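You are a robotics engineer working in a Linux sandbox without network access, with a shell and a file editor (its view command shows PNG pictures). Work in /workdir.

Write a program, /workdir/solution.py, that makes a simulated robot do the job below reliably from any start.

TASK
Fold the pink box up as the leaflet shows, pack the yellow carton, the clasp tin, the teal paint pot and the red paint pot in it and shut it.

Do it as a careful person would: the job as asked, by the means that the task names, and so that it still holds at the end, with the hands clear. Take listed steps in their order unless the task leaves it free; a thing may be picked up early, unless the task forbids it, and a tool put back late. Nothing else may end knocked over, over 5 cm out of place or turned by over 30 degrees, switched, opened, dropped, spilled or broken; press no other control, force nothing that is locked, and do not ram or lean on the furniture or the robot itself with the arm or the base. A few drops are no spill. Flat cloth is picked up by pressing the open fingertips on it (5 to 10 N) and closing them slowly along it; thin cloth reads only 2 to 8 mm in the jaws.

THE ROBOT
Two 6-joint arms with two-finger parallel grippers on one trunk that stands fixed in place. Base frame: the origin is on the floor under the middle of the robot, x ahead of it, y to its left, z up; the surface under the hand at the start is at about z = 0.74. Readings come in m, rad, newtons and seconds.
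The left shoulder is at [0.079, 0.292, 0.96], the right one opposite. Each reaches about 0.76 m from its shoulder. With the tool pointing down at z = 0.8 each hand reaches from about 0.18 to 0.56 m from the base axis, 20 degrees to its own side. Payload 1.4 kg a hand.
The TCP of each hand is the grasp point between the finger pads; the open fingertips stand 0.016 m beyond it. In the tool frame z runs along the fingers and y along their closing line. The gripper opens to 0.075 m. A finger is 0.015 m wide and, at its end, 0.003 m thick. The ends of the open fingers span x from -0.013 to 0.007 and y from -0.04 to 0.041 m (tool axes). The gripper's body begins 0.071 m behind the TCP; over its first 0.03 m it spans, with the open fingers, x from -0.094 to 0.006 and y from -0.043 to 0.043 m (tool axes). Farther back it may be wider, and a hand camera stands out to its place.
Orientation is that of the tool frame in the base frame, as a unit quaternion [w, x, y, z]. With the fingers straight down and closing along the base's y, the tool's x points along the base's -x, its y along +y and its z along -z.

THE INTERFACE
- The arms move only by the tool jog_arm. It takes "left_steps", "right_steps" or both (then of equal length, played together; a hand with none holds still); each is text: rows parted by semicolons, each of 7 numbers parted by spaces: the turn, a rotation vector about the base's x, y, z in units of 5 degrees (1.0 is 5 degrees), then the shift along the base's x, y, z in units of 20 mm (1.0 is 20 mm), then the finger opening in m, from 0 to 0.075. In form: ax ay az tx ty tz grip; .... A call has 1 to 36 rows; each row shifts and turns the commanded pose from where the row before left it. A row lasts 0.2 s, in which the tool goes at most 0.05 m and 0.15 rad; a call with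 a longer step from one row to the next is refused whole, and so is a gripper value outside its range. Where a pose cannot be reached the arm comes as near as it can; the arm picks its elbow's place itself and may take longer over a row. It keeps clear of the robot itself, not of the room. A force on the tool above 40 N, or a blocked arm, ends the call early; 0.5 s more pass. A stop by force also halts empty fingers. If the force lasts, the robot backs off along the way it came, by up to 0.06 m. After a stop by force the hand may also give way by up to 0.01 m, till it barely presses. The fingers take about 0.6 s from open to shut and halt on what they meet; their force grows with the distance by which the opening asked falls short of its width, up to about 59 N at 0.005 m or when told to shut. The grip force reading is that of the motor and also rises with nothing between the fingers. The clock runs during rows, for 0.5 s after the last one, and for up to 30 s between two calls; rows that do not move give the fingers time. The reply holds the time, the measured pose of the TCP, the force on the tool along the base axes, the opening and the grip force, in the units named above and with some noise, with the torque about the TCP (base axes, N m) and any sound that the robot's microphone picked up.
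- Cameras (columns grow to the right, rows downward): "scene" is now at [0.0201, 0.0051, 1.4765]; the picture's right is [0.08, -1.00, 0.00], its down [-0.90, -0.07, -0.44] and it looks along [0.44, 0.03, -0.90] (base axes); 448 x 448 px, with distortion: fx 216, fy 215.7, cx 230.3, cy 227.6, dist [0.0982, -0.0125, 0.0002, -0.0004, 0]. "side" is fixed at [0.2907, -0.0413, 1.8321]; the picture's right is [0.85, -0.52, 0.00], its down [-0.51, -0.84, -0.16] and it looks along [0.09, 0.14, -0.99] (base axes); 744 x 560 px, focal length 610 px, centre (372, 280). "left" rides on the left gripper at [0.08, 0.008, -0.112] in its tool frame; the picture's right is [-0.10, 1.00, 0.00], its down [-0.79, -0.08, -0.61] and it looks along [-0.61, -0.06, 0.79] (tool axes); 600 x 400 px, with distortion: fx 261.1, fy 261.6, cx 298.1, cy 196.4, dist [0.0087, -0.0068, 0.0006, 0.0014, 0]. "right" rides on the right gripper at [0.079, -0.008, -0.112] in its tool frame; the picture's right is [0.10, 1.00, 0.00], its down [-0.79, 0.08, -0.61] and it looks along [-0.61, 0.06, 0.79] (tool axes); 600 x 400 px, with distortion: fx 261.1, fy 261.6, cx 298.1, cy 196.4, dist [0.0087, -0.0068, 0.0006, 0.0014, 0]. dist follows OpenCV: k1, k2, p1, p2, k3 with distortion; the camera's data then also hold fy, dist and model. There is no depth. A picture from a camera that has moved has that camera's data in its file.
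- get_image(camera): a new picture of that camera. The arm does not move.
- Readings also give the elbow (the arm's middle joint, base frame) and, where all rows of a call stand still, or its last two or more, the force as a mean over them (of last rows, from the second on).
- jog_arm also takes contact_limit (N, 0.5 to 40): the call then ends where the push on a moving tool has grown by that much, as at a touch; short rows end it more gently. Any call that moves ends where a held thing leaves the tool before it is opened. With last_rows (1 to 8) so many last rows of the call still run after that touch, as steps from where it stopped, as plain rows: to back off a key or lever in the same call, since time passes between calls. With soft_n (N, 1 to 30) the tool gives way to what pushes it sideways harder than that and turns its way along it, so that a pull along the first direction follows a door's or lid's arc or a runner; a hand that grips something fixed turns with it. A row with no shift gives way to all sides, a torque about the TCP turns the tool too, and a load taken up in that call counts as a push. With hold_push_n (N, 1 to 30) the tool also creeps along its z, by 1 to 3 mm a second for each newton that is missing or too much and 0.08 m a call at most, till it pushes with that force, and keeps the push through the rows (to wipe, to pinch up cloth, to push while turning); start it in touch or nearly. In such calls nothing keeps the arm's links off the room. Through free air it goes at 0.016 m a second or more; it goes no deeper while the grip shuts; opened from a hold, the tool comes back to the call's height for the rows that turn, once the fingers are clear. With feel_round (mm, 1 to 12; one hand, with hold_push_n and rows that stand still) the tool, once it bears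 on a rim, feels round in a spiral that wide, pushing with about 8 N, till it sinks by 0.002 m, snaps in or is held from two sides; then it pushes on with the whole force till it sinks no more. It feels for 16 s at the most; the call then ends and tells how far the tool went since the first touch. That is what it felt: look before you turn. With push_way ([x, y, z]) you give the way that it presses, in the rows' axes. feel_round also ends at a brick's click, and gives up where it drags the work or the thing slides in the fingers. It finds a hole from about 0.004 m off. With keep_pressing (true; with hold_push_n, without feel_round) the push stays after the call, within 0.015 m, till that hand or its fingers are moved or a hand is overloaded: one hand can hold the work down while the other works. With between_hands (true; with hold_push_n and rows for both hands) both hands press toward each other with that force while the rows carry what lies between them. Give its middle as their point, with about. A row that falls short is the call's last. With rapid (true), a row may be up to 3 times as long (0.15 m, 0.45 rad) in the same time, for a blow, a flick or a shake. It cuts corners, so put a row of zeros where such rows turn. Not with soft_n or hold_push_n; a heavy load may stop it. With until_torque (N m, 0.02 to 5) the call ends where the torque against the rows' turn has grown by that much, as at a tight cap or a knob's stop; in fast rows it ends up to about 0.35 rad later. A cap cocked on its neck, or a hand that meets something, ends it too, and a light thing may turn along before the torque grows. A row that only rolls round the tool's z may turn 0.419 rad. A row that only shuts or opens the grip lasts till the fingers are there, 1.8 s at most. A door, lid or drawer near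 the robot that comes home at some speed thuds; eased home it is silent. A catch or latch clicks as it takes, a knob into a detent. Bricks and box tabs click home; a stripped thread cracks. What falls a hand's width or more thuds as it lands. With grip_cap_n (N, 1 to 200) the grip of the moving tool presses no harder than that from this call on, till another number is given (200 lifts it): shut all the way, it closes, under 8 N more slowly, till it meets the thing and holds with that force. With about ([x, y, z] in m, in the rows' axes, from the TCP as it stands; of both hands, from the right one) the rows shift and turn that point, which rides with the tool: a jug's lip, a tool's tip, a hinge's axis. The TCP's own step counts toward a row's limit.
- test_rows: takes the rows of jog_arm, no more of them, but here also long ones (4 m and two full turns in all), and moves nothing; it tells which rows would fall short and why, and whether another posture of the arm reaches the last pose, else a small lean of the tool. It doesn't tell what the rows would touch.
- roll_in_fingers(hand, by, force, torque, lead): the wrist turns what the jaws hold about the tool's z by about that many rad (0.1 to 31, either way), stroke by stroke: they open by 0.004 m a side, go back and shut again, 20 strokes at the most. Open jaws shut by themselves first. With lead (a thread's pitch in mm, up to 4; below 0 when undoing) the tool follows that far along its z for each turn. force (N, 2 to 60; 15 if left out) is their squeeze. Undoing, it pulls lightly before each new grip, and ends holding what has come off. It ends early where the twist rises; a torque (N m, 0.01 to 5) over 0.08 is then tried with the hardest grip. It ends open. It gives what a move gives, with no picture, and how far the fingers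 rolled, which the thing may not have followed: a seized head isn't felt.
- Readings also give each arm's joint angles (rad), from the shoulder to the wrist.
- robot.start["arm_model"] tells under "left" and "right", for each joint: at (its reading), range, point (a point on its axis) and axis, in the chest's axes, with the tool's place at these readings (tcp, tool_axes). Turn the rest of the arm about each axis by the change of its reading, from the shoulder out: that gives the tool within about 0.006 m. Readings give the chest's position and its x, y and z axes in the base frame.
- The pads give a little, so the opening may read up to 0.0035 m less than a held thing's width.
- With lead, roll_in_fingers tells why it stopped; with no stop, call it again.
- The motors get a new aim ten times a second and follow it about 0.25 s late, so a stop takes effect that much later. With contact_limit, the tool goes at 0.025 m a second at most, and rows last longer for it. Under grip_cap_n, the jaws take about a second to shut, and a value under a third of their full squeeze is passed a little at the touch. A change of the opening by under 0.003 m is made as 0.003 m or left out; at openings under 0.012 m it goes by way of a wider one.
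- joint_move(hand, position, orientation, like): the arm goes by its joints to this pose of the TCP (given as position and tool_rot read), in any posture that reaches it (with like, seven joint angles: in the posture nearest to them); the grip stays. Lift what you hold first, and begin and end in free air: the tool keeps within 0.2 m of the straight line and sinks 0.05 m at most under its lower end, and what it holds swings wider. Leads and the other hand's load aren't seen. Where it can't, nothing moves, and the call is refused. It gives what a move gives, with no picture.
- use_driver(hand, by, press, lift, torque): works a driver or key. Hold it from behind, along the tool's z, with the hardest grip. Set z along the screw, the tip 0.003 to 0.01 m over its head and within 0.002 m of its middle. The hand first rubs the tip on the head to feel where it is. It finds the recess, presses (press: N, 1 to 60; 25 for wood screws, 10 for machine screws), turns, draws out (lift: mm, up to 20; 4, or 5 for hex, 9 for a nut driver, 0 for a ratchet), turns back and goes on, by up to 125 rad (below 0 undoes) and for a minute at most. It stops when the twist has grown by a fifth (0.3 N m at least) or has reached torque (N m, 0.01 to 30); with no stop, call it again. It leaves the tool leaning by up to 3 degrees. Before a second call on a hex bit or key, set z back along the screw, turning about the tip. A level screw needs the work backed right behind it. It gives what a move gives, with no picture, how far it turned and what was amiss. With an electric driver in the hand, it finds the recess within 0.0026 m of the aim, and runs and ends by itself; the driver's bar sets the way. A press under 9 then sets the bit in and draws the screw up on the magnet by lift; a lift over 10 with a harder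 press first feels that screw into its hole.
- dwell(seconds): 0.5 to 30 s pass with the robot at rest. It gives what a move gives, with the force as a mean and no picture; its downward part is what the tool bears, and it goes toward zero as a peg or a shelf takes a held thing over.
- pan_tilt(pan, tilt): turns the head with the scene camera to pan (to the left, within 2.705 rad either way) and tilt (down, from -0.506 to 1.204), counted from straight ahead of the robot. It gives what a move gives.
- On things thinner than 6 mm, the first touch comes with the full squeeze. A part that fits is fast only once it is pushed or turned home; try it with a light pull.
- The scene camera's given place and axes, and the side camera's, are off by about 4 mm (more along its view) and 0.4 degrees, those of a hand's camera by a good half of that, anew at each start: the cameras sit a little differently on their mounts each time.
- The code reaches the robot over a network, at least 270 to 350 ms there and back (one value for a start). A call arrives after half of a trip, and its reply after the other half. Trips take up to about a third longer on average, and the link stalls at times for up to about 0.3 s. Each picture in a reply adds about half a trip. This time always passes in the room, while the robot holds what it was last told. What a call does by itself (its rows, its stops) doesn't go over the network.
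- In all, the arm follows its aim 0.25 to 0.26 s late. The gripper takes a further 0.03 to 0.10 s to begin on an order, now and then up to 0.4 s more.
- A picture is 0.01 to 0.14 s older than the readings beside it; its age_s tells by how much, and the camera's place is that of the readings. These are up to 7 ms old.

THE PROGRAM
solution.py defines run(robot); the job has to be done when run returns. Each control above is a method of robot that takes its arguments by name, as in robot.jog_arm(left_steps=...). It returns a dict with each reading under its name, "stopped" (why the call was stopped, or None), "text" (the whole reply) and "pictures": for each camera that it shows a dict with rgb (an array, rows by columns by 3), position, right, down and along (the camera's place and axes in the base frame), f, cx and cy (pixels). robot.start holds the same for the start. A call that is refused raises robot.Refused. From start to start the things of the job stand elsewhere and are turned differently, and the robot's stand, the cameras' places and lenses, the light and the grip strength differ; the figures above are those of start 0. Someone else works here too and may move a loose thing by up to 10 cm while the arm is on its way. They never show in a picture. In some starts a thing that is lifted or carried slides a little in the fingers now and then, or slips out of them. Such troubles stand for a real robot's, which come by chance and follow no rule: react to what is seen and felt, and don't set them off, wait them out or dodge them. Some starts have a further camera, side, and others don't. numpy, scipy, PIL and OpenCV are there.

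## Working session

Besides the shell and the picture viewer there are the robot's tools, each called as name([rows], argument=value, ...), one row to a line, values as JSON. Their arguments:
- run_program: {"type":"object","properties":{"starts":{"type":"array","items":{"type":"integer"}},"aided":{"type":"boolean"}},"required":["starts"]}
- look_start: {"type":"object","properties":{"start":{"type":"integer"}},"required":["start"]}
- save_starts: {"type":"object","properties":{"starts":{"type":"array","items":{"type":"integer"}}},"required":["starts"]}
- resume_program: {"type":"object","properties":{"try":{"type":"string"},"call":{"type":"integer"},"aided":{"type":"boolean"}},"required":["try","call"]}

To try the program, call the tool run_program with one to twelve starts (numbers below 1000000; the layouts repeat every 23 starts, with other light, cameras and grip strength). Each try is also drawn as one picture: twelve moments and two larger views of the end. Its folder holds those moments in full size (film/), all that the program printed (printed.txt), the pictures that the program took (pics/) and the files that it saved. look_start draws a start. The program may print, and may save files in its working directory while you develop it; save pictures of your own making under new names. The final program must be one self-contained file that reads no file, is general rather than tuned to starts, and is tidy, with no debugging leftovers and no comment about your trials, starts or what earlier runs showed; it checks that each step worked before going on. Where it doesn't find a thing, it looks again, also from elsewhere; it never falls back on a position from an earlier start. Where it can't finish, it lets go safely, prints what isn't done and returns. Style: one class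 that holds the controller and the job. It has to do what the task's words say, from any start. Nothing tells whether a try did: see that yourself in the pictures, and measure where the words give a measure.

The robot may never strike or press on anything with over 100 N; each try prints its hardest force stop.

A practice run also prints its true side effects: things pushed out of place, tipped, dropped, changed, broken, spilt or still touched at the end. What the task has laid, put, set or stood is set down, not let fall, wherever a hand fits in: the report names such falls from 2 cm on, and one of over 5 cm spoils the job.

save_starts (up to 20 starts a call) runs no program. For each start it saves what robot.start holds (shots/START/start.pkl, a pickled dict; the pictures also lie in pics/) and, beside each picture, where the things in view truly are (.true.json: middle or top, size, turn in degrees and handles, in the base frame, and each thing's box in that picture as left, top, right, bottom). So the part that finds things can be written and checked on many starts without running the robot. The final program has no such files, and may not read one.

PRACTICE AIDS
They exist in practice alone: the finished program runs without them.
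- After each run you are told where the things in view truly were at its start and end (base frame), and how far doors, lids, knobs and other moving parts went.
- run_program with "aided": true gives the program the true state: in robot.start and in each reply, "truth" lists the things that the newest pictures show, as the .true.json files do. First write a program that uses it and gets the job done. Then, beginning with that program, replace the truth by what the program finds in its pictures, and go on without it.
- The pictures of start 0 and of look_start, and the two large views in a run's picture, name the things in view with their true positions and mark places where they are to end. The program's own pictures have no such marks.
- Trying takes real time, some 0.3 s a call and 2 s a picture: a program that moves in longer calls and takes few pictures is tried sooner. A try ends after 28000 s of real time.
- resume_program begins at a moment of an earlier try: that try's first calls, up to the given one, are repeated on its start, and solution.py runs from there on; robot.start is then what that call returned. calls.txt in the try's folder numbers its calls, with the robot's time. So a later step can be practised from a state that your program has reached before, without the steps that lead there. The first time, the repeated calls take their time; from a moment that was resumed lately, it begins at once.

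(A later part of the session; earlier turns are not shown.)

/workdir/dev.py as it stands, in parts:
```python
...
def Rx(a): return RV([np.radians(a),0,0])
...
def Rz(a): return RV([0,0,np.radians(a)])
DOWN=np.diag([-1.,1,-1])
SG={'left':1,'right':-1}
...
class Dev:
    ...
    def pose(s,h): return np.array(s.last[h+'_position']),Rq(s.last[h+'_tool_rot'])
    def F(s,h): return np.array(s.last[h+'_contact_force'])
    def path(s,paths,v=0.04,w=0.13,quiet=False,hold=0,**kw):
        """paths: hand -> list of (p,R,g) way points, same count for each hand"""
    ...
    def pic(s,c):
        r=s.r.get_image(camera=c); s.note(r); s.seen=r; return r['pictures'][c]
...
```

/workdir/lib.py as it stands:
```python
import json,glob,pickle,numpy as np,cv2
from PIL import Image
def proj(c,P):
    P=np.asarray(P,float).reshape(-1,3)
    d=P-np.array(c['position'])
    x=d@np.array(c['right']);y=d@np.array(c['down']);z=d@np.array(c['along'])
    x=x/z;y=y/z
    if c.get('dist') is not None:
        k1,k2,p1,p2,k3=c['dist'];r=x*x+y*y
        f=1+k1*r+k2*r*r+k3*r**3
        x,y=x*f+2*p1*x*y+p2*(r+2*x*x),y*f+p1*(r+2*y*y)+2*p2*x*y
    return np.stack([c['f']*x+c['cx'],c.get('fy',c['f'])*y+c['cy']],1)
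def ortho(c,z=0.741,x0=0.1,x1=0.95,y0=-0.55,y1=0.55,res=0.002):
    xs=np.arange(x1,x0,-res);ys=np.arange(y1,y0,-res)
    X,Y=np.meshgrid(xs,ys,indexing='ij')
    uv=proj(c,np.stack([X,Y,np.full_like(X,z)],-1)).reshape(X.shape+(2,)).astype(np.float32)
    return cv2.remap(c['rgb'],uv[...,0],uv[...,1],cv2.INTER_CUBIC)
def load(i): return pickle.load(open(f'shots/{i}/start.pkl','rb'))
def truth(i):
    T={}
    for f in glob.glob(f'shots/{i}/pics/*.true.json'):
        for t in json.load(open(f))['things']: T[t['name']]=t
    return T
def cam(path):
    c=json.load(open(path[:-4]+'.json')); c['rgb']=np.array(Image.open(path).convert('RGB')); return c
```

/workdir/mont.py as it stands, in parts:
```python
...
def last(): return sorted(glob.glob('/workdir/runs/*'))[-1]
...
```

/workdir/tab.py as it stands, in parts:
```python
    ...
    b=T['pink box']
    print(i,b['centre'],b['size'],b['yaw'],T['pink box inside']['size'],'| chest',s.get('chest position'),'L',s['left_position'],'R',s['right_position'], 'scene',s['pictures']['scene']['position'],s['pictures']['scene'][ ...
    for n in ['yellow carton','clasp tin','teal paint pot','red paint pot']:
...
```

View /workdir/v/a.png

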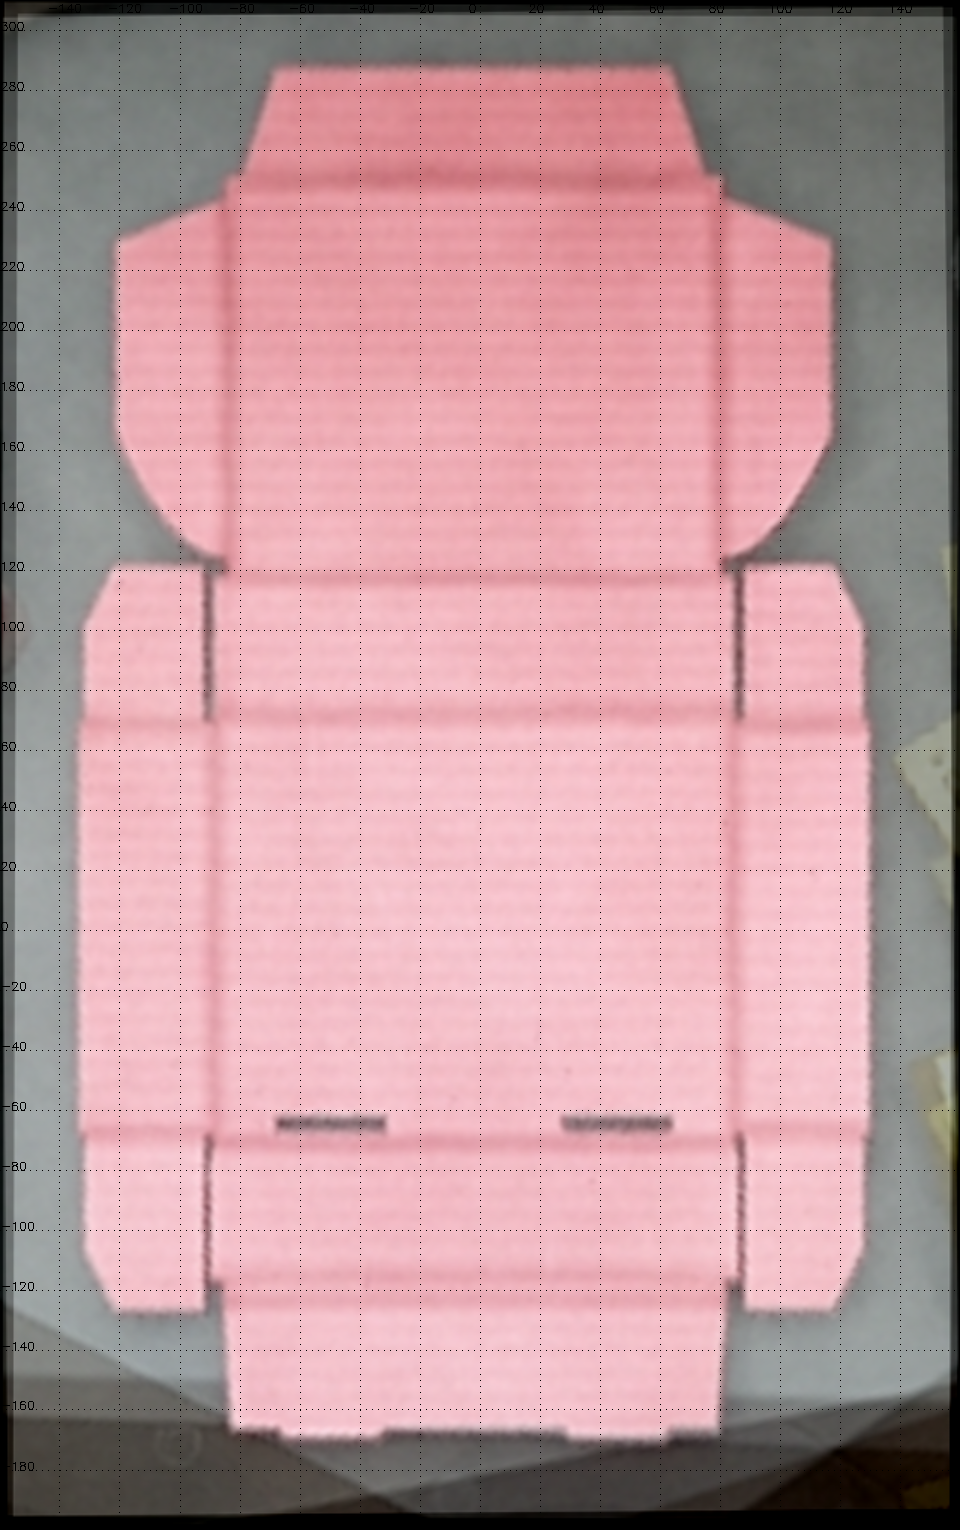

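```bash
cd /workdir; cat > fit0.py <<'E'
from lib import *; from dev import *
HALF=[(0,-167),(31,-167),(31.5,-170),(64,-170),(64.5,-167),(81.5,-167),(84,-123.4),(84,-118),(89.5,-118),(89.5,-127),(120,-127),(130,-106),(130,-69),(132,-68),(132,68),(130,69),(130,101),(120,121.5),(89.5,121.5),(84,121.5),(84,124),(94,127.5),(104,138),(119.5,165),(119.5,229),(83,244),(83,251),(77,251),(66,288),(0,288)]
def outline(half=HALF,step=0.004):
    h=np.array(half)/1e3; poly=np.vstack([h,h[::-1][1:-1]*[-1,1]])
    P=[];N=[];I=[]
    for k,(a,b) in enumerate(zip(poly,np.roll(poly,-1,0))):
        L=np.linalg.norm(b-a)
        if L<0.012: continue
        n=int((L-0.004)/step)+1; t=(b-a)/L
        for s in np.linspace(0.003,L-0.003,n): P.append(a+t*s);N.append([t[1],-t[0]]);I.append(min(k,len(poly)-1-k))
    return np.array(P),np.array(N),np.array(I),poly
def pinkness(rgb):
    f=cv2.GaussianBlur(rgb.astype(np.float32),(0,0),0.7)
    return (f[...,0]-f[...,1]), f.sum(2)/3
def moved(c,x):
    R=RV(x[3:]); c2=dict(c); c2['position']=np.array(c['position'])+x[:3]
    for k in('right','down','along'): c2[k]=R@np.array(c[k])
    return c2
def fitcam(c,pose,show=None):
    P,N,I,poly=outline(); R=Rz(pose[2])[:2,:2]
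    P3=np.c_[P@R.T+pose[:2],np.full(len(P),0.7425)]; N3=np.c_[N@R.T,np.zeros(len(P))]
    pk,lum=pinkness(c['rgb']); x=np.zeros(6)
    back=((np.array(c['position'])-P3)*N3).sum(1)>0
    P3[back,2]=0.7405
    for rad in (30,30,20,12,8,5,4,3,3):
        c2=moved(c,x); uv=proj(c2,P3); t=proj(c2,P3+np.cross([0,0,1],N3)*1e-3)-uv; n=np.c_[t[:,1],-t[:,0]]; n/=np.linalg.norm(n,axis=1)[:,None]
        n*=np.sign(((proj(c2,P3+N3*1e-3)-uv)*n).sum(1))[:,None]
        s=np.arange(-rad-3,rad+3.01,0.5); Q=(uv[:,None]+n[:,None]*s[None,:,None]).astype(np.float32)
        a=cv2.remap(pk,Q[...,0],Q[...,1],cv2.INTER_LINEAR,borderValue=np.nan); l=cv2.remap(lum,Q[...,0],Q[...,1],cv2.INTER_LINEAR)
        g=np.nan_to_num(a[:,2:-10+0]*0+a[:,4:-8]-a[:,8:-4])*(l[:,12:]>70)
        k=np.clip(g.argmax(1),1,g.shape[1]-2); r=np.arange(len(k)); g0=g[r,k]
        off=s[6:-6][k]+0.5*0.5*(g[r,k+1]-g[r,k-1])/np.maximum(2*g0-g[r,k+1]-g[r,k-1],1e-3).clip(1e-3)
        ok=(g0>12)&(((P3-c2['position'])@c2['along'])>0.03)&(np.abs(off)<rad+1)
        J=np.stack([((proj(moved(c,x+e*1e-4),P3)-uv)*n).sum(1)/1e-4 for e in np.eye(6)],1)
        dx=np.zeros(6); pr=np.diag(1/np.array([.015]*3+[.07]*3)**2)*(rad**2/4)
        for _ in range(6):
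            w=ok/(1+((off-J@dx)/(rad/4))**2)
            dx=np.linalg.solve((J.T*w)@J+pr,(J.T*w)@off-pr@x)
        x=x+dx
    res=off-J@dx
    if show is not None:
        im=c['rgb'].copy()
        for u,o in zip(proj(moved(c,x),P3),ok):
            if abs(u).max()<2000: cv2.circle(im,tuple(int(v) for v in u),1,(0,200,0) if o else (0,0,255),-1)
        show.append(im)
    scale=np.abs(((proj(c2,P3+N3*1e-3)-uv)*n).sum(1))
    return x,ok.sum(),np.sqrt(np.median(res[ok]**2)),(I[ok],(res/scale)[ok],scale[ok])
if __name__=='__main__':
    log=pickle.load(open('runs/004_start1/log.pkl','rb')); show=[];E=[]
    for cn,c,r in log[3:]:
        x,n,e,er=fitcam(c,np.array([0.461,0.035,-91.45]),show)
        p=np.array(r[cn+'_position']); R=Rq(r[cn+'_tool_rot'])
        dt=x[:3]+(RV(x[3:])-np.eye(3))@(p-c['position'])
        print(cn,p,n,round(e,2),'cam',np.round(x[:3]*1e3,1),'tcp',np.round(dt*1e3,1),'rot',np.round(np.degrees(x[3:]),1),'tool',np.round(np.degrees(R.T@x[3:]),1),np.array(r[cn+'_joint angles']).round(2))
        if e<0.5: E.append(np.c_[er])
    E=np.vstack(E)
    for i in np.unique(E[:,0]).astype(int):
        m=(E[:,0]==i)&(E[:,2]>0.7)
        if m.any(): print(HALF[i],HALF[i+1],m.sum(),np.median(E[m,1]).round(2))
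    Image.fromarray(np.vstack([np.hstack(show[i:i+3]) for i in (0,3,6)])).save('v/a.png')
E
python3 fit0.py
```

```text
right [ 0.449  -0.0029  0.8834] 178 0.1 cam [ 0.6 -5.9  1.9] tcp [-2.6 -3.5 -1.5] rot [-0.5  1.9  1.8] tool [ 0.   1.9 -1.8] [0.65 0.86 0.   0.97 1.1  1.73 0.63]
right [0.5492 0.0299 0.8533] 162 0.13 cam [-0.2 -7.1 -1.1] tcp [-2.1 -3.8 -5.6] rot [-1.4  1.9  2. ] tool [-0.   1.9 -2.4] [0.65 1.09 0.   0.74 0.81 1.93 0.56]
right [ 0.6196 -0.0019  0.8473] 115 0.12 cam [-0.2 -9.4 -4.1] tcp [-2.6 -5.4 -8.5] rot [-1.6  1.3  2.1] tool [-0.9  1.8 -2.2] [0.52 0.98 0.   1.12 0.19 1.7  0.11]
right [0.42   0.0297 0.8213] 156 0.09 cam [ 1.9 -6.6  1.1] tcp [-1.4 -5.1 -2.5] rot [-1.1  1.9  1.8] tool [ 0.6  1.9 -2. ] [0.74 0.9  0.   1.15 0.9  1.75 0.72]
right [ 0.399  -0.0488  0.7986] 195 0.19 cam [ 3.1 -6.4  1.7] tcp [-1.7 -5.1  0.3] rot [0.  1.7 1.4] tool [-1.2  1.1 -1.4] [ 0.65  0.9   0.    1.25  0.98  1.57 -0.13]
right [0.3524 0.0315 0.8282] 214 0.15 cam [ 3.7 -6.2  0.6] tcp [ 1.  -5.9 -1.1] rot [-0.6  1.7  1.2] tool [ 1.3  1.2 -1.2] [0.75 0.82 0.   1.28 1.04 1.57 1.27]
right [0.3498 0.0297 0.8282] 120 0.18 cam [ 5.2 -8.3 -3.2] tcp [ 0.3 -9.6 -3.6] rot [-0.6  1.9  0.9] tool [-1.9  0.6 -0.9] [ 0.91  0.9   0.    1.13  1.11  1.57 -0.66]
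left [0.3485 0.1217 0.8799] 171 0.14 cam [-5.8  7.   2.1] tcp [-2.5  6.6  2.8] rot [-0.4 -1.7  0.8] tool [-1.9 -0.4  0.3] [ 0.39  0.17  0.    2.08  0.62  1.02 -1.09]
left [0.3485 0.1218 0.8798] 172 0.13 cam [-5.5  7.3  2.3] tcp [-2.3  6.9  3. ] rot [-0.4 -1.7  0.8] tool [-1.8 -0.4  0.3] [ 0.39  0.17  0.    2.08  0.62  1.02 -1.09]
left [0.3484 0.1218 0.8797] 172 0.15 cam [-5.2  7.2  3.1] tcp [-2.2  6.9  3.6] rot [-0.3 -1.7  0.8] tool [-1.8 -0.3  0.3] [ 0.39  0.17  0.    2.08  0.62  1.02 -1.09]
left [0.3483 0.1218 0.8797] 171 0.16 cam [-5.4  6.7  3. ] tcp [-2.3  6.5  3.4] rot [-0.2 -1.7  0.8] tool [-1.8 -0.2  0.3] [ 0.39  0.17  0.    2.08  0.62  1.02 -1.09]
right [ 0.3505 -0.0403  0.8592] 105 0.1 cam [ 5.4 -5.2 -3.3] tcp [ 0.3 -8.  -1.6] rot [-0.7  2.   1.3] tool [-1.9 -0.9 -1.3] [ 0.84  0.53  0.    1.63  0.98  1.57 -1.51]
left [0.3483 0.1218 0.8796] 171 0.14 cam [-5.4  7.   2.5] tcp [-2.3  6.7  3.1] rot [-0.3 -1.7  0.8] tool [-1.8 -0.4  0.3] [ 0.39  0.17  0.    2.08  0.62  1.02 -1.09]
left [0.3483 0.1218 0.8796] 172 0.15 cam [-5.5  7.1  2.6] tcp [-2.4  6.8  3.2] rot [-0.3 -1.7  0.8] tool [-1.8 -0.3  0.3] [ 0.39  0.17  0.    2.08  0.62  1.02 -1.09]
left [0.3483 0.1218 0.8796] 171 0.16 cam [-6.   6.9  1.6] tcp [-2.7  6.5  2.5] rot [-0.5 -1.7  0.8] tool [-1.9 -0.5  0.3] [ 0.39  0.17  0.    2.08  0.62  1.02 -1.09]
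left [0.3482 0.1217 0.8796] 169 0.16 cam [-5.7  6.1  3.8] tcp [-2.5  6.   3.7] rot [-0.  -1.8  0.7] tool [-1.9 -0.   0.4] [ 0.39  0.17  0.    2.08  0.62  1.02 -1.09]
right [ 0.3491 -0.04    0.8588] 125 0.11 cam [ 6.1 -4.  -2.2] tcp [ 0.8 -7.5 -0.6] rot [-1.   2.1  1.3] tool [-2.2 -0.8 -1.4] [ 0.85  0.53  0.    1.64  0.97  1.57 -1.5 ]
(0, -167) (31, -167) 182 -0.02
(31.5, -170) (64, -170) 197 -0.06
(64.5, -167) (81.5, -167) 96 -0.08
(81.5, -167) (84, -123.4) 136 -0.14
(89.5, -127) (120, -127) 101 0.38
(120, -127) (130, -106) 30 0.25
(130, -106) (130, -69) 57 0.08
(132, -68) (132, 68) 259 -0.01
(130, 69) (130, 101) 46 0.06
(130, 101) (120, 121.5) 22 0.06
(120, 121.5) (89.5, 121.5) 30 0.09
(94, 127.5) (104, 138) 39 -0.14
(104, 138) (119.5, 165) 47 0.55
(119.5, 165) (119.5, 229) 61 -0.1
(119.5, 229) (83, 244) 9 0.11
(77, 251) (66, 288) 18 0.28
```

View /workdir/v/a.png

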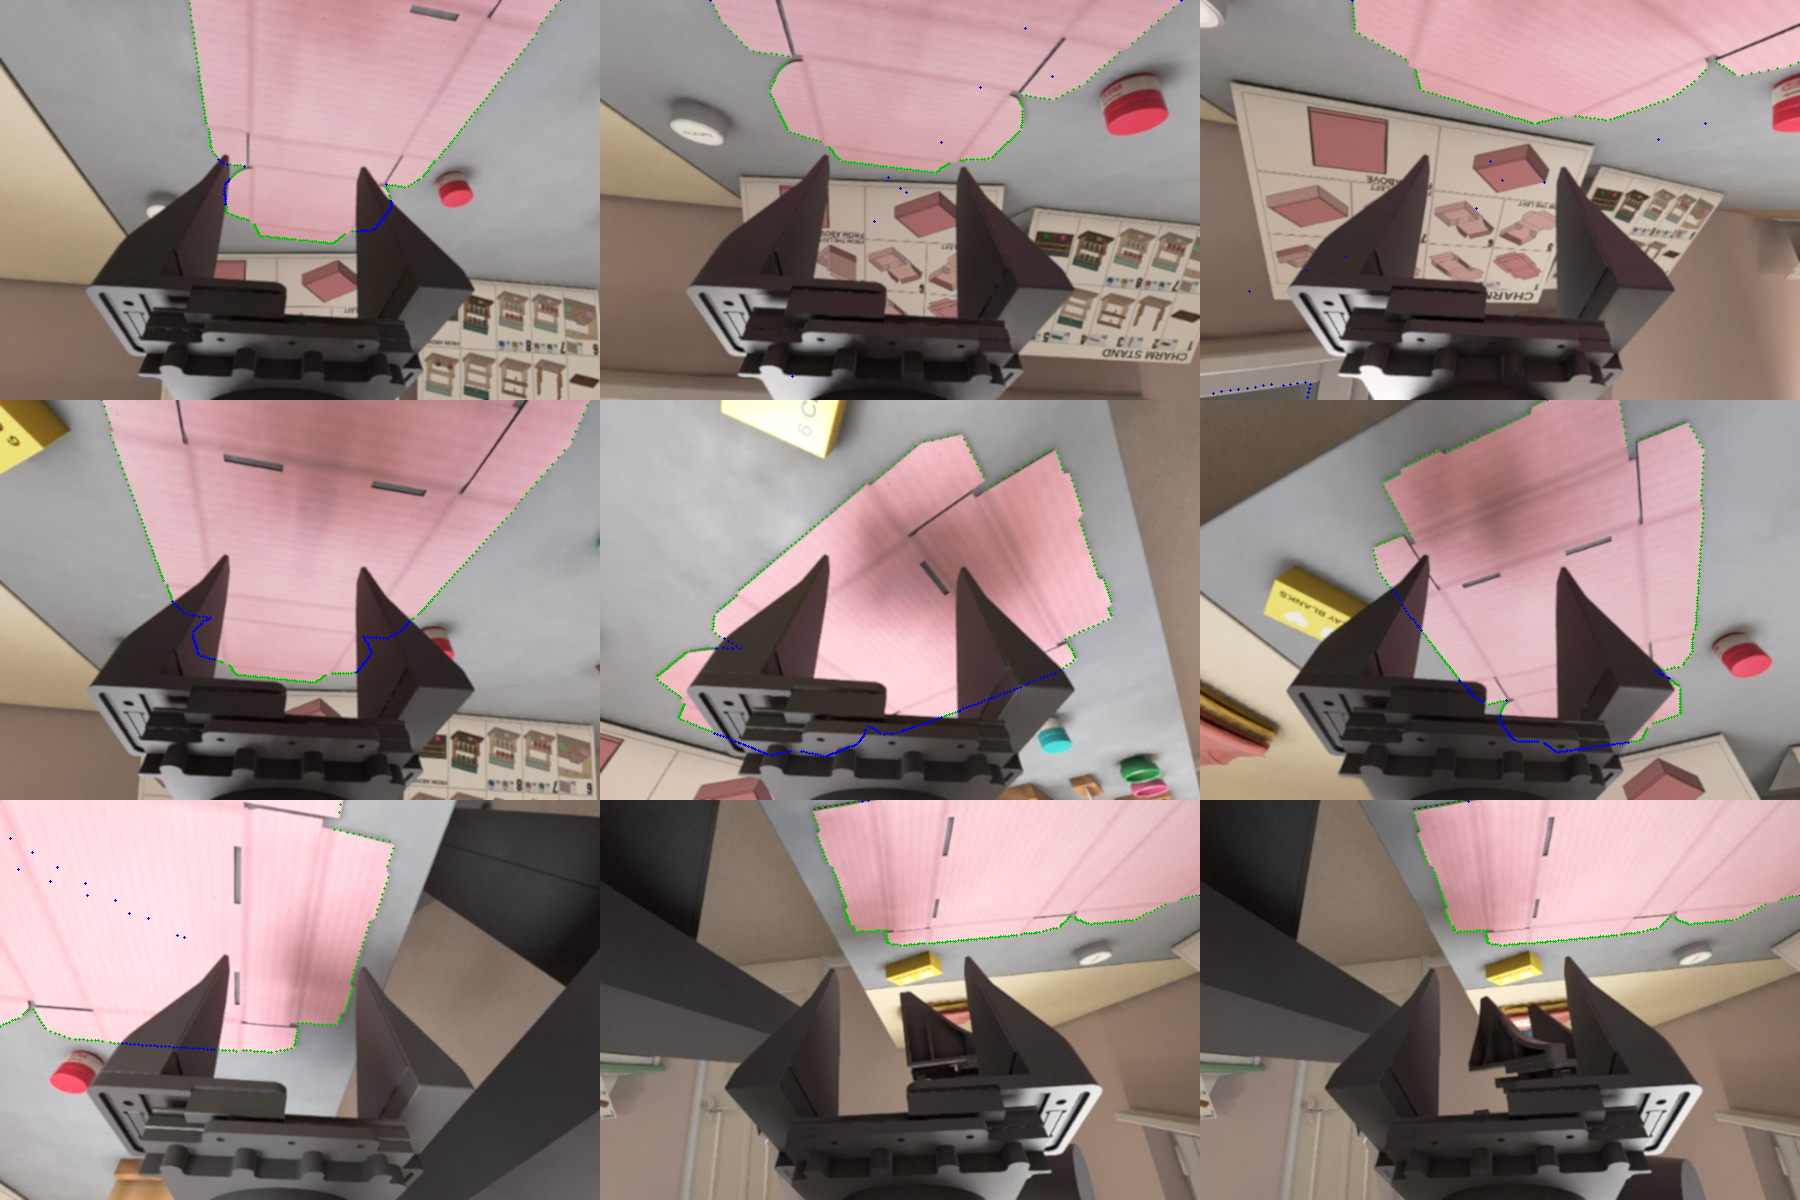

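```bash
cd /workdir; cat > fing.py <<'E'
from fit0 import *
log=pickle.load(open('runs/004_start1/log.pkl','rb'))
out=[]
for k,plane in ((10,'xz'),(12,'yz'),(15,'xz'),(17,'yz')):
    cn,c,r=log[k]
    x,n,e,_=fitcam(c,np.array([0.461,0.035,-91.45])); c=moved(c,x)
    p=np.array(r['right_position'])+[0.0005,-0.006,-0.001]; R=RV(np.radians([-0.6,1.9,1.3]))@Rq(r['right_tool_rot'])
    res=0.00025
    A,Z=np.meshgrid(np.arange(-0.11,0.09,res),np.arange(-0.13,0.03,res))
    off=(0.039 if k==10 else 0.0)
    L=np.stack([A,np.full_like(A,off),Z],-1) if plane=='xz' else np.stack([np.full_like(A,-0.003),A,Z],-1)
    uv=proj(c,L@R.T+p).reshape(A.shape+(2,)).astype(np.float32)
    o=cv2.remap(c['rgb'],uv[...,0],uv[...,1],cv2.INTER_CUBIC); o=(255*(o/255.)**0.6).astype(np.uint8)
    for u in np.arange(-0.1,0.09,0.02):
        xx=int((u+0.11)/res); o[::6,xx]=(0,255,0); cv2.putText(o,'%d'%round(u*1000),(xx-12,12),0,0.4,(255,255,0))
    for v in np.arange(-0.12,0.03,0.02):
        y=int((v+0.13)/res); o[y,::6]=(0,255,0); cv2.putText(o,'%d'%round(v*1000),(0,y),0,0.4,(255,255,0))
    out.append(o)
Image.fromarray(np.vstack([np.hstack(out[:2]),np.hstack(out[2:])])).save('v/a.png')
E
python3 fing.py
```

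```text
(no output)
```

View /workdir/v/a.png

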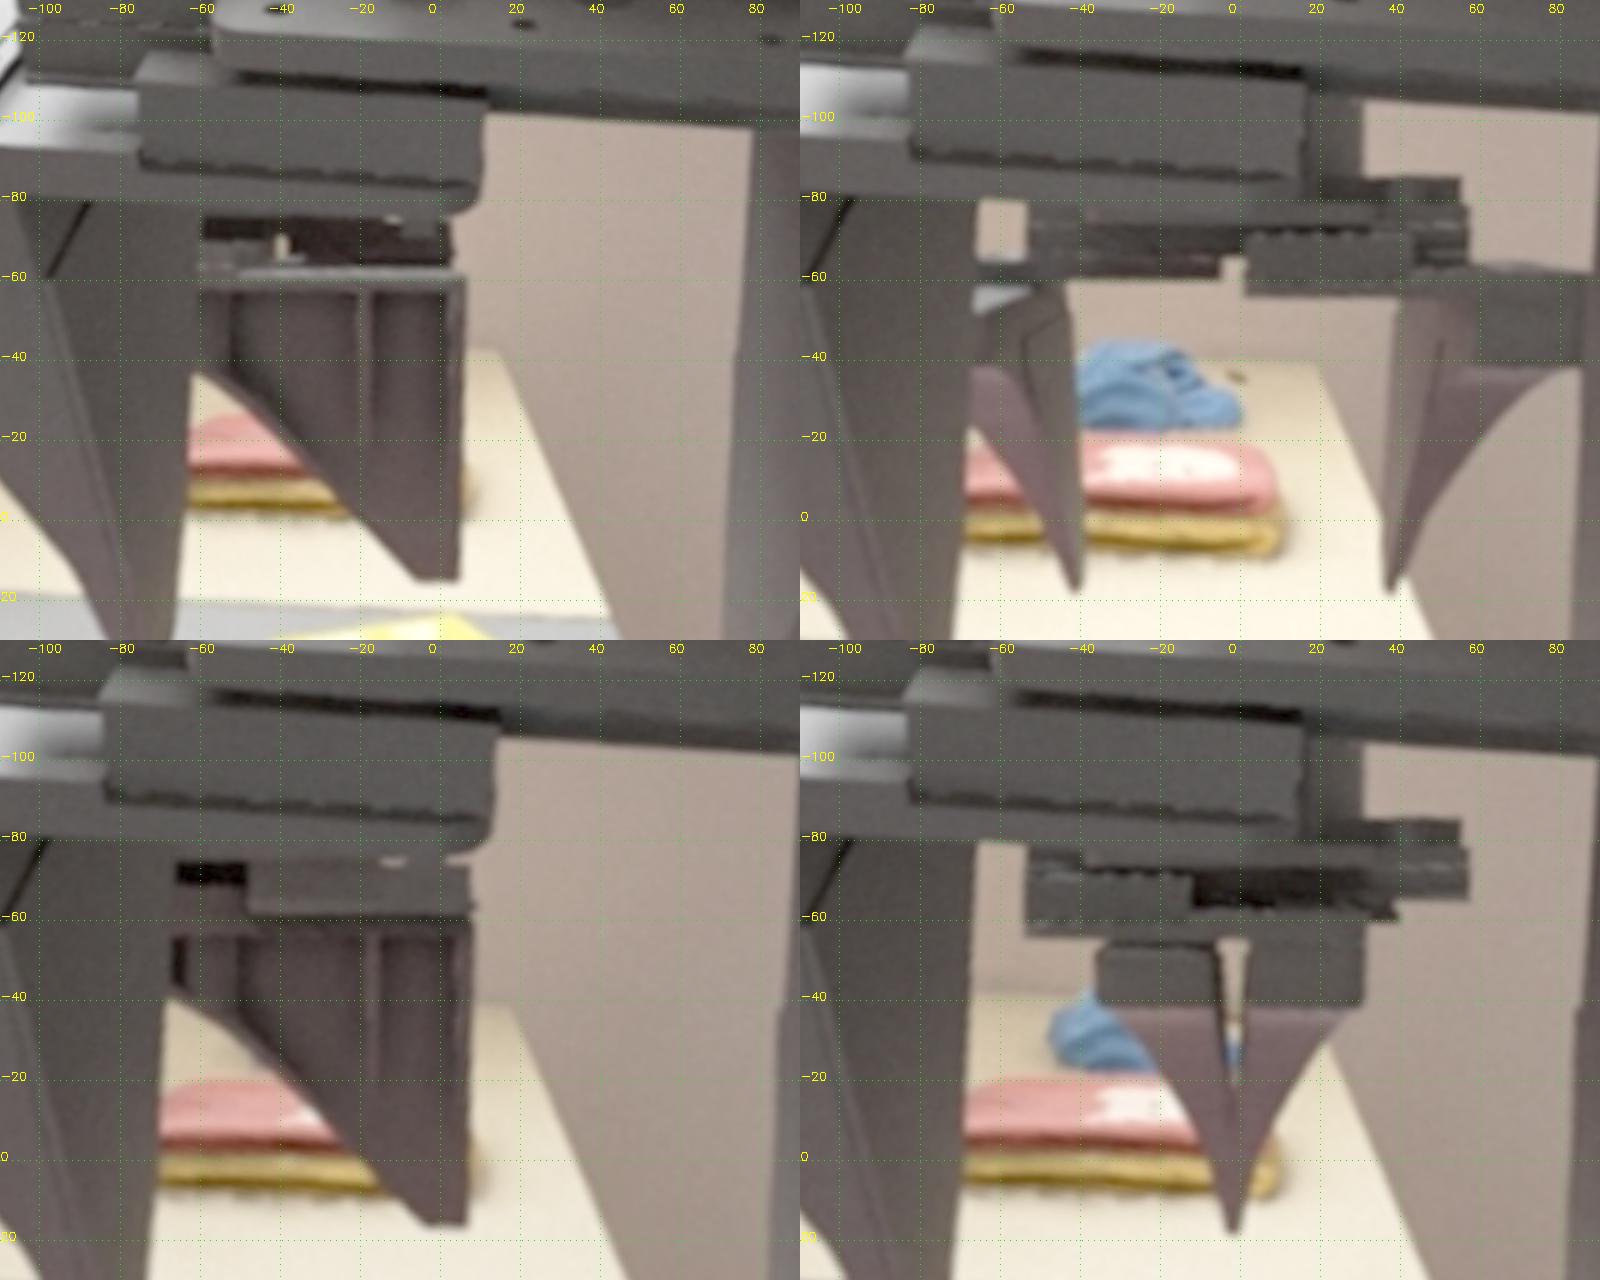

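```bash
cd /workdir; cat >> dev.py <<'E'
class Box(Dev):
    """moves finger tips in the frame of the box (u across, v to the lid, z over the table)"""
    off={'left':np.array([-0.0025,0.006,0.001]),'right':np.array([-0.0015,-0.005,-0.002])}
    def setbox(s,x,y,yaw): s.o=np.array([x,y,0.74]); s.Rb=Rz(yaw); s.Rw=Rz(yaw+90)
    def wp(s,h,tip,R,g=None,fy=0):
        R=s.Rw@R; return (s.o+s.Rb@np.array(tip)/1e3-R@[0,fy/1e3,0.016]-s.off[h],R,g)
    def tip(s,h):
        p,R=s.pose(h); return np.round(s.Rb.T@(p+R@[0,0,0.016]+s.off[h]-s.o)*1e3,1)
    def tr(s):
        t=s.last.get('truth') or []; t=t['things'] if isinstance(t,dict) else t
        ab=lambda n:''.join(w[0] for w in n.split()[2:]).upper()
        return ' '.join('%s=%.0f'%(ab(x['name']),x['now']) for x in t if 'now' in x and abs(x['now'])>0.5)+' '+str([(x['centre'],x['yaw'],x['tilt']) for x in t if x['name']=='pink box'])
    def mv(s,**k):
        P={h:[s.wp(h,*w) for w in k.pop(h)] for h in list(SG) if h in k}
        r=s.path(P,quiet=True,**k)
        print('t%.0f'%r['t'],*['%s tip %s F %s w%.1f'%(h[0],s.tip(h),s.F(h),r[h+'_gripper_width']*1e3) for h in P],s.tr(),r['stopped'] or '')
        return r
E
cat > solution.py <<'E'
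import sys; sys.path.insert(0,'/workdir')
from dev import *
def run(robot):
    d=Box(robot); d.setbox(0.461,0.035,-91.45)
    L=DOWN; R=Rx(35)@DOWN
    d.mv(left=[((-40,-30,120),L,0)],right=[((148,0,120),R,0)])
    d.mv(left=[((-40,-30,20),L,0)],right=[((148,0,20),R,0)])
    d.pic('side')
    for z in (10,5,2,0,-3,-6,-9): d.mv(left=[((-40,-30,z),L,0)],right=[((148,0,max(z,-3)),R,0)],hold=2)
    for u,z in ((135,-3),(128,-3),(120,-3),(110,0)):
        d.mv(right=[((u,0,z),R,0)],v=0.005); d.pic('right')
    d.pic('left')
    d.mv(right=[((125,0,0),R,0),((145,0,5),R,0)],v=0.01)
    d.pic('side'); d.mv(right=[((145,0,5),R,0)])
E
```

```text
(no output)
```

run_program(starts=[1], aided=true)

```text
start 1: the program ran to its end; ended at 26 s after 22 calls; force stops 0; side effects: kit box is still touched; picture: runs/005_start1/film.png
truly, at the start (base frame, m): pink box middle [0.461, 0.035, 0.741], turned -91.0 degrees; yellow carton middle [0.366, -0.161, 0.753], turned -152.0 degrees; pink box inside top [0.462, 0.035, 0.743], turned -91.0 degrees; clasp tin middle [0.68, -0.177, 0.751], turned 92.0 degrees; teal paint pot middle [0.405, 0.264, 0.756], turned -136.0 degrees; red paint pot middle [0.564, 0.198, 0.756], turned 179.0 degrees; folded t-shirt middle [0.45, -0.513, 0.771], turned -89.0 degrees; folded t-shirt middle [0.441, -0.51, 0.75], turned -91.0 degrees; pink box left front ear middle [0.367, 0.146, 0.741], turned to -0.0 degrees (shut 90.0, open 0.0); pink box inner wall middle [0.315, 0.039, 0.741], turned to 0.0 degrees (shut 90.0, open 0.0); pink box wall top middle [0.341, 0.038, 0.741], turned to -0.0 degrees (shut 90.0, open 0.0); pink box front wall middle [0.367, 0.037, 0.741], turned to -0.0 degrees (shut 90.0, open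 0.0); pink box left side middle [0.464, 0.144, 0.741], turned to 0.0 degrees (shut 90.0, open 0.0); pink box right front ear middle [0.361, -0.072, 0.741], turned to -0.0 degrees (shut 90.0, open 0.0); pink box left back ear middle [0.557, 0.141, 0.741], turned to 0.0 degrees (shut 90.0, open 0.0); green clay dish middle [0.34, 0.476, 0.751], turned -90.0 degrees
truly, at the end (base frame, m): pink box middle [0.461, 0.035, 0.741], turned -91.0 degrees; yellow carton middle [0.366, -0.161, 0.753], turned -152.0 degrees; pink box inside top [0.462, 0.035, 0.743], turned -91.0 degrees; clasp tin middle [0.68, -0.177, 0.751], turned 92.0 degrees; teal paint pot middle [0.405, 0.264, 0.756], turned -136.0 degrees; red paint pot middle [0.564, 0.198, 0.756], turned 179.0 degrees; pink box right side middle [0.458, -0.074, 0.741], turned to 0.0 degrees (shut 90.0, open 0.0); pink box front wall middle [0.366, 0.037, 0.741], turned to 0.0 degrees (shut 90.0, open 0.0); pink box left side middle [0.464, 0.144, 0.741], turned to 0.0 degrees (shut 90.0, open 0.0); pink box wall top middle [0.341, 0.038, 0.742], turned to -0.0 degrees (shut 90.0, open 0.0); pink box right back ear middle [0.552, -0.076, 0.742], turned to 0.0 degrees (shut 90.0, open 0.0); pink box left front ear middle [0.367, 0.146, 0.741], turned to 0.0 degrees (shut 90.0, open 0.0); pink box right front ear middle [0.361, -0.072, 0.742], turned to 0.0 degrees (shut 90.0, open 0.0); pink box inner wall middle [0.315, 0.039, 0.742], turned to -0.0 degrees (shut 90.0, open 0.0); pink box back wall middle [0.555, 0.033, 0.741], turned to 0.0 degrees (shut 90.0, open 0.0); pink box left back ear middle [0.557, 0.141, 0.741], turned to 0.0 degrees (shut 90.0, open 0.0)
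truly, parts that move: pink box left front ear turns from 90 (shut) to 0 (open) degrees: -0 at the start, -0 to -0 on the way, 0 at the end; pink box inner wall turns from 90 (shut) to 0 (open) degrees: 0 at the start, 0 to 0 on the way, -0 at the end; pink box wall top turns from 90 (shut) to 0 (open) degrees: -0 at the start, -0 to -0 on the way, -0 at the end; pink box front wall turns from 90 (shut) to 0 (open) degrees: -0 at the start, -0 to -0 on the way, 0 at the end; pink box left side turns from 90 (shut) to 0 (open) degrees: 0 at the start, 0 to 0 on the way, 0 at the end; pink box right front ear turns from 90 (shut) to 0 (open) degrees: -0 at the start, -0 to -0 on the way, 0 at the end; pink box left back ear turns from 90 (shut) to 0 (open) degrees: 0 at the start, 0 to 0 on the way, 0 at the end; pink box right side turns from 90 (shut) to 0 (open) degrees: 0 at the start, 0 to 0 on the way, 0 at the end
t3 l tip [-40.3 -27.9 119. ] F [-7.7  5.1 -1.1] w0.0 r tip [151.    1.4 120.5] F [-6.9 -0.9  0.5] w0.0  [([0.461, 0.035, 0.741], -91.0, 0)] 
t4 l tip [-39.1 -28.5  20.8] F [-0.5 -0.1  1.9] w0.0 r tip [147.9   1.7  24.6] F [ 0.5 -0.6  1.9] w0.0  [([0.461, 0.035, 0.741], -91.0, 0)] 
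t6 l tip [-39.  -30.4  10.5] F [-0.2  0.9  1.3] w0.0 r tip [148.    1.6  14.4] F [-1.1 -0.1  1.8] w0.0  [([0.461, 0.035, 0.741], -91.0, 0)] 
t8 l tip [-38.9 -30.5   6.4] F [-0.9  0.7  1.3] w0.0 r tip [148.1   0.9   6.9] F [-0.6 -0.2  1.6] w0.0  [([0.461, 0.035, 0.741], -91.0, 0)] 
t9 l tip [-39.4 -30.3   4.1] F [0.9 0.3 4.7] w0.0 r tip [148.2   1.2   3.9] F [-2.4 -0.4  1.4] w0.0  [([0.461, 0.035, 0.741], -91.0, 0)] 
t10 l tip [-39.3 -30.5   3.7] F [2.  0.  7.7] w0.0 r tip [148.1   0.5   1.5] F [-3.   0.   2.6] w0.0  [([0.461, 0.035, 0.741], -91.0, 0)] 
t12 l tip [-39.3 -30.8   3.4] F [ 4.  -1.7 11.3] w0.0 r tip [147.6   0.3  -1.5] F [-0.7 -1.3  1.3] w0.0  [([0.461, 0.035, 0.741], -91.0, 0)] 
t13 l tip [-39.6 -30.9   2.6] F [-3.7  2.2 12.9] w0.0 r tip [147.6   0.3  -1.6] F [-1.5  0.2  2.2] w0.0  [([0.461, 0.035, 0.741], -91.0, 0)] 
t15 l tip [-39.7 -31.1   2.1] F [-2.6  2.  17.6] w0.0 r tip [147.6   0.2  -1.6] F [-1.2 -1.2  1.6] w0.0  [([0.461, 0.035, 0.741], -91.0, 0)] 
t16 r tip [133.8  -1.1  -2. ] F [-3.5 -1.5  1.4] w0.0  [([0.461, 0.035, 0.741], -91.0, 0)] 
t18 r tip [131.4  -0.9  -2.9] F [-4.1 -4.7  4. ] w0.0  [([0.461, 0.035, 0.741], -91.0, 0)] 
t20 r tip [129.5  -1.2  -2.8] F [-0.4 -9.4  6. ] w0.0  [([0.461, 0.035, 0.741], -91.0, 0)] 
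t22 r tip [128.4  -1.9  -3.2] F [ -4.3 -13.3  10.8] w0.0  [([0.461, 0.035, 0.741], -91.0, 0)] 
t24 r tip [145.7   0.2   2.7] F [-2.7 -0.3 -1.1] w0.0  [([0.461, 0.035, 0.741], -91.0, 0)] 
t26 r tip [145.7   0.4   2.9] F [-0.8  0.7 -1.4] w0.0  [([0.461, 0.035, 0.741], -91.0, 0)]
```

```bash
cd /workdir; cat $(ls -d runs/* | tail -1)/printed.txt; python3 mont.py -s 1:
```

```text
t3 l tip [-40.3 -27.9 119. ] F [-7.7  5.1 -1.1] w0.0 r tip [151.    1.4 120.5] F [-6.9 -0.9  0.5] w0.0  [([0.461, 0.035, 0.741], -91.0, 0)] 
t4 l tip [-39.1 -28.5  20.8] F [-0.5 -0.1  1.9] w0.0 r tip [147.9   1.7  24.6] F [ 0.5 -0.6  1.9] w0.0  [([0.461, 0.035, 0.741], -91.0, 0)] 
t6 l tip [-39.  -30.4  10.5] F [-0.2  0.9  1.3] w0.0 r tip [148.    1.6  14.4] F [-1.1 -0.1  1.8] w0.0  [([0.461, 0.035, 0.741], -91.0, 0)] 
t8 l tip [-38.9 -30.5   6.4] F [-0.9  0.7  1.3] w0.0 r tip [148.1   0.9   6.9] F [-0.6 -0.2  1.6] w0.0  [([0.461, 0.035, 0.741], -91.0, 0)] 
t9 l tip [-39.4 -30.3   4.1] F [0.9 0.3 4.7] w0.0 r tip [148.2   1.2   3.9] F [-2.4 -0.4  1.4] w0.0  [([0.461, 0.035, 0.741], -91.0, 0)] 
t10 l tip [-39.3 -30.5   3.7] F [2.  0.  7.7] w0.0 r tip [148.1   0.5   1.5] F [-3.   0.   2.6] w0.0  [([0.461, 0.035, 0.741], -91.0, 0)] 
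t12 l tip [-39.3 -30.8   3.4] F [ 4.  -1.7 11.3] w0.0 r tip [147.6   0.3  -1.5] F [-0.7 -1.3  1.3] w0.0  [([0.461, 0.035, 0.741], -91.0, 0)] 
t13 l tip [-39.6 -30.9   2.6] F [-3.7  2.2 12.9] w0.0 r tip [147.6   0.3  -1.6] F [-1.5  0.2  2.2] w0.0  [([0.461, 0.035, 0.741], -91.0, 0)] 
t15 l tip [-39.7 -31.1   2.1] F [-2.6  2.  17.6] w0.0 r tip [147.6   0.2  -1.6] F [-1.2 -1.2  1.6] w0.0  [([0.461, 0.035, 0.741], -91.0, 0)] 
t16 r tip [133.8  -1.1  -2. ] F [-3.5 -1.5  1.4] w0.0  [([0.461, 0.035, 0.741], -91.0, 0)] 
t18 r tip [131.4  -0.9  -2.9] F [-4.1 -4.7  4. ] w0.0  [([0.461, 0.035, 0.741], -91.0, 0)] 
t20 r tip [129.5  -1.2  -2.8] F [-0.4 -9.4  6. ] w0.0  [([0.461, 0.035, 0.741], -91.0, 0)] 
t22 r tip [128.4  -1.9  -3.2] F [ -4.3 -13.3  10.8] w0.0  [([0.461, 0.035, 0.741], -91.0, 0)] 
t24 r tip [145.7   0.2   2.7] F [-2.7 -0.3 -1.1] w0.0  [([0.461, 0.035, 0.741], -91.0, 0)] 
t26 r tip [145.7   0.4   2.9] F [-0.8  0.7 -1.4] w0.0  [([0.461, 0.035, 0.741], -91.0, 0)] 
/workdir/runs/005_start1 6
```

View /workdir/v/m.png

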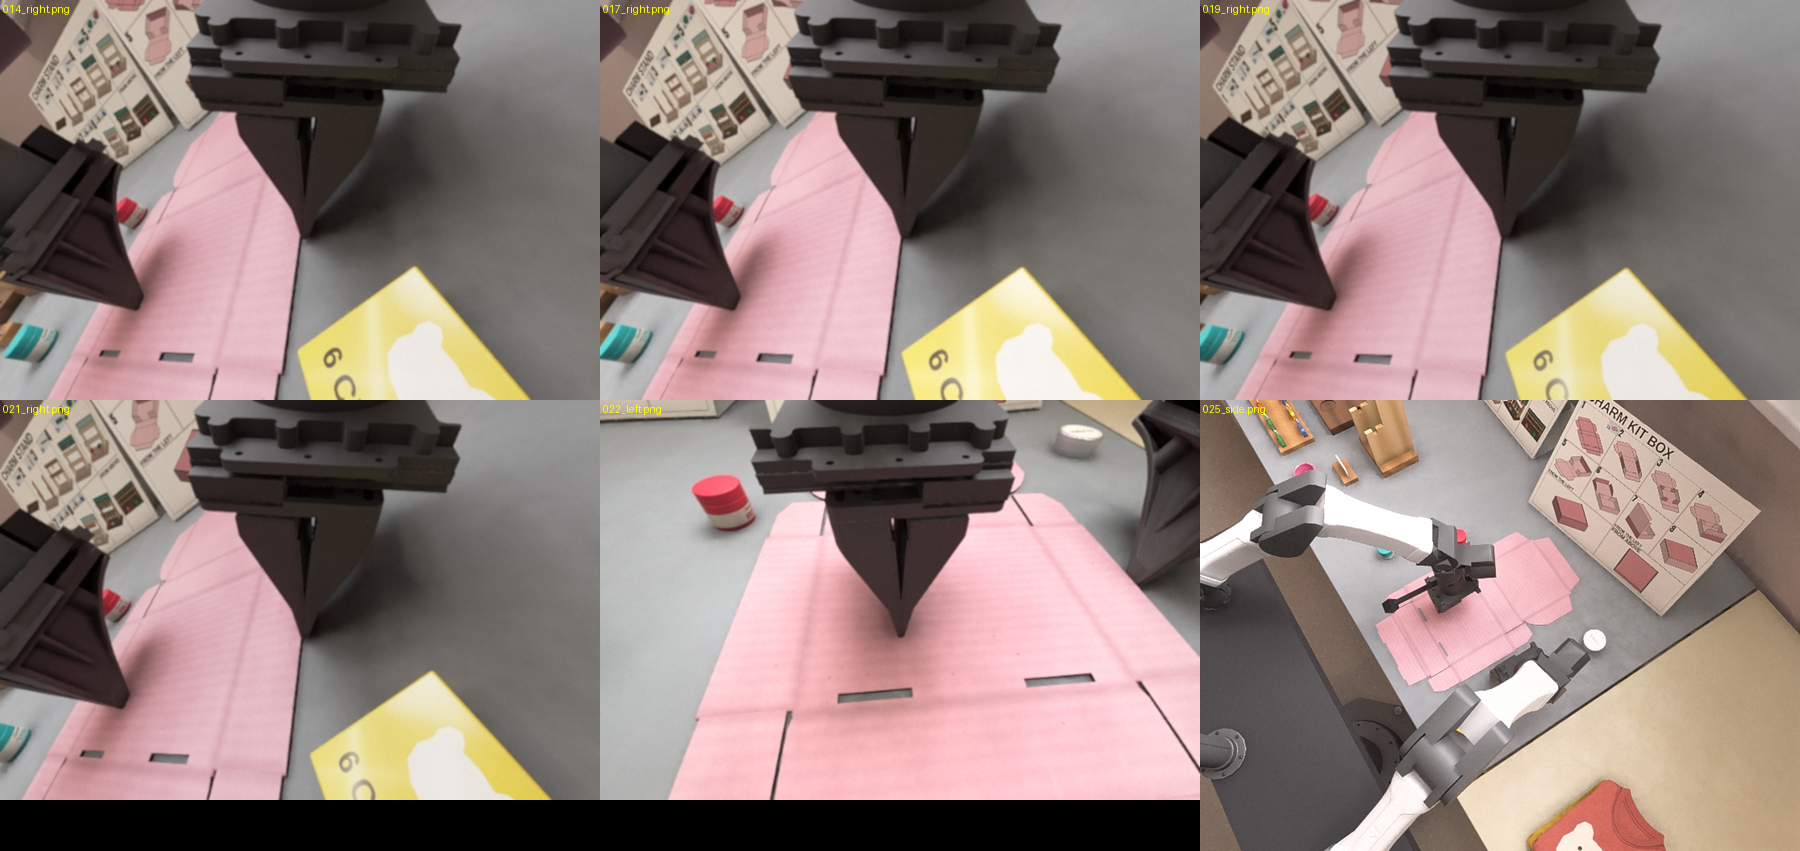

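```bash
cd /workdir; cat > solution.py <<'E'
import sys; sys.path.insert(0,'/workdir')
from dev import *
def run(robot):
    d=Box(robot); d.setbox(0.461,0.035,-91.45)
    L=DOWN; R=Rx(35)@DOWN
    d.mv(left=[((-40,-30,120),L,0)],right=[((148,0,120),R,0)])
    d.mv(left=[((-40,-30,20),L,0)],right=[((148,0,20),R,0)])
    d.mv(left=[((-40,-30,-6),L,0)],right=[((148,0,-3),R,0)],v=0.01)
    d.pic('side')
    for u,z in ((122,-3),(122,2),(122,6),(120,10),(118,15),(110,20),(100,25),(90,28)):
        d.mv(right=[((u,0,z),R,0)],v=0.005)
    d.pic('right')
    d.mv(right=[((145,0,25),R,0)],v=0.01)
    d.pic('side'); d.mv(right=[((145,0,25),R,0)])
    for u in (75,65,55,45):
        d.mv(right=[((145,0,12),R,0),((120,0,12),R,0),((100,0,25),R,0),((85,0,32),R,0),((u,0,32),R,0)],v=0.015)
        d.mv(right=[((145,0,25),R,0)],v=0.02)
    d.pic('right')
    for i in range(3):
        d.last=robot.dwell(seconds=10); print(d.tr())
E
```

```text
(no output)
```

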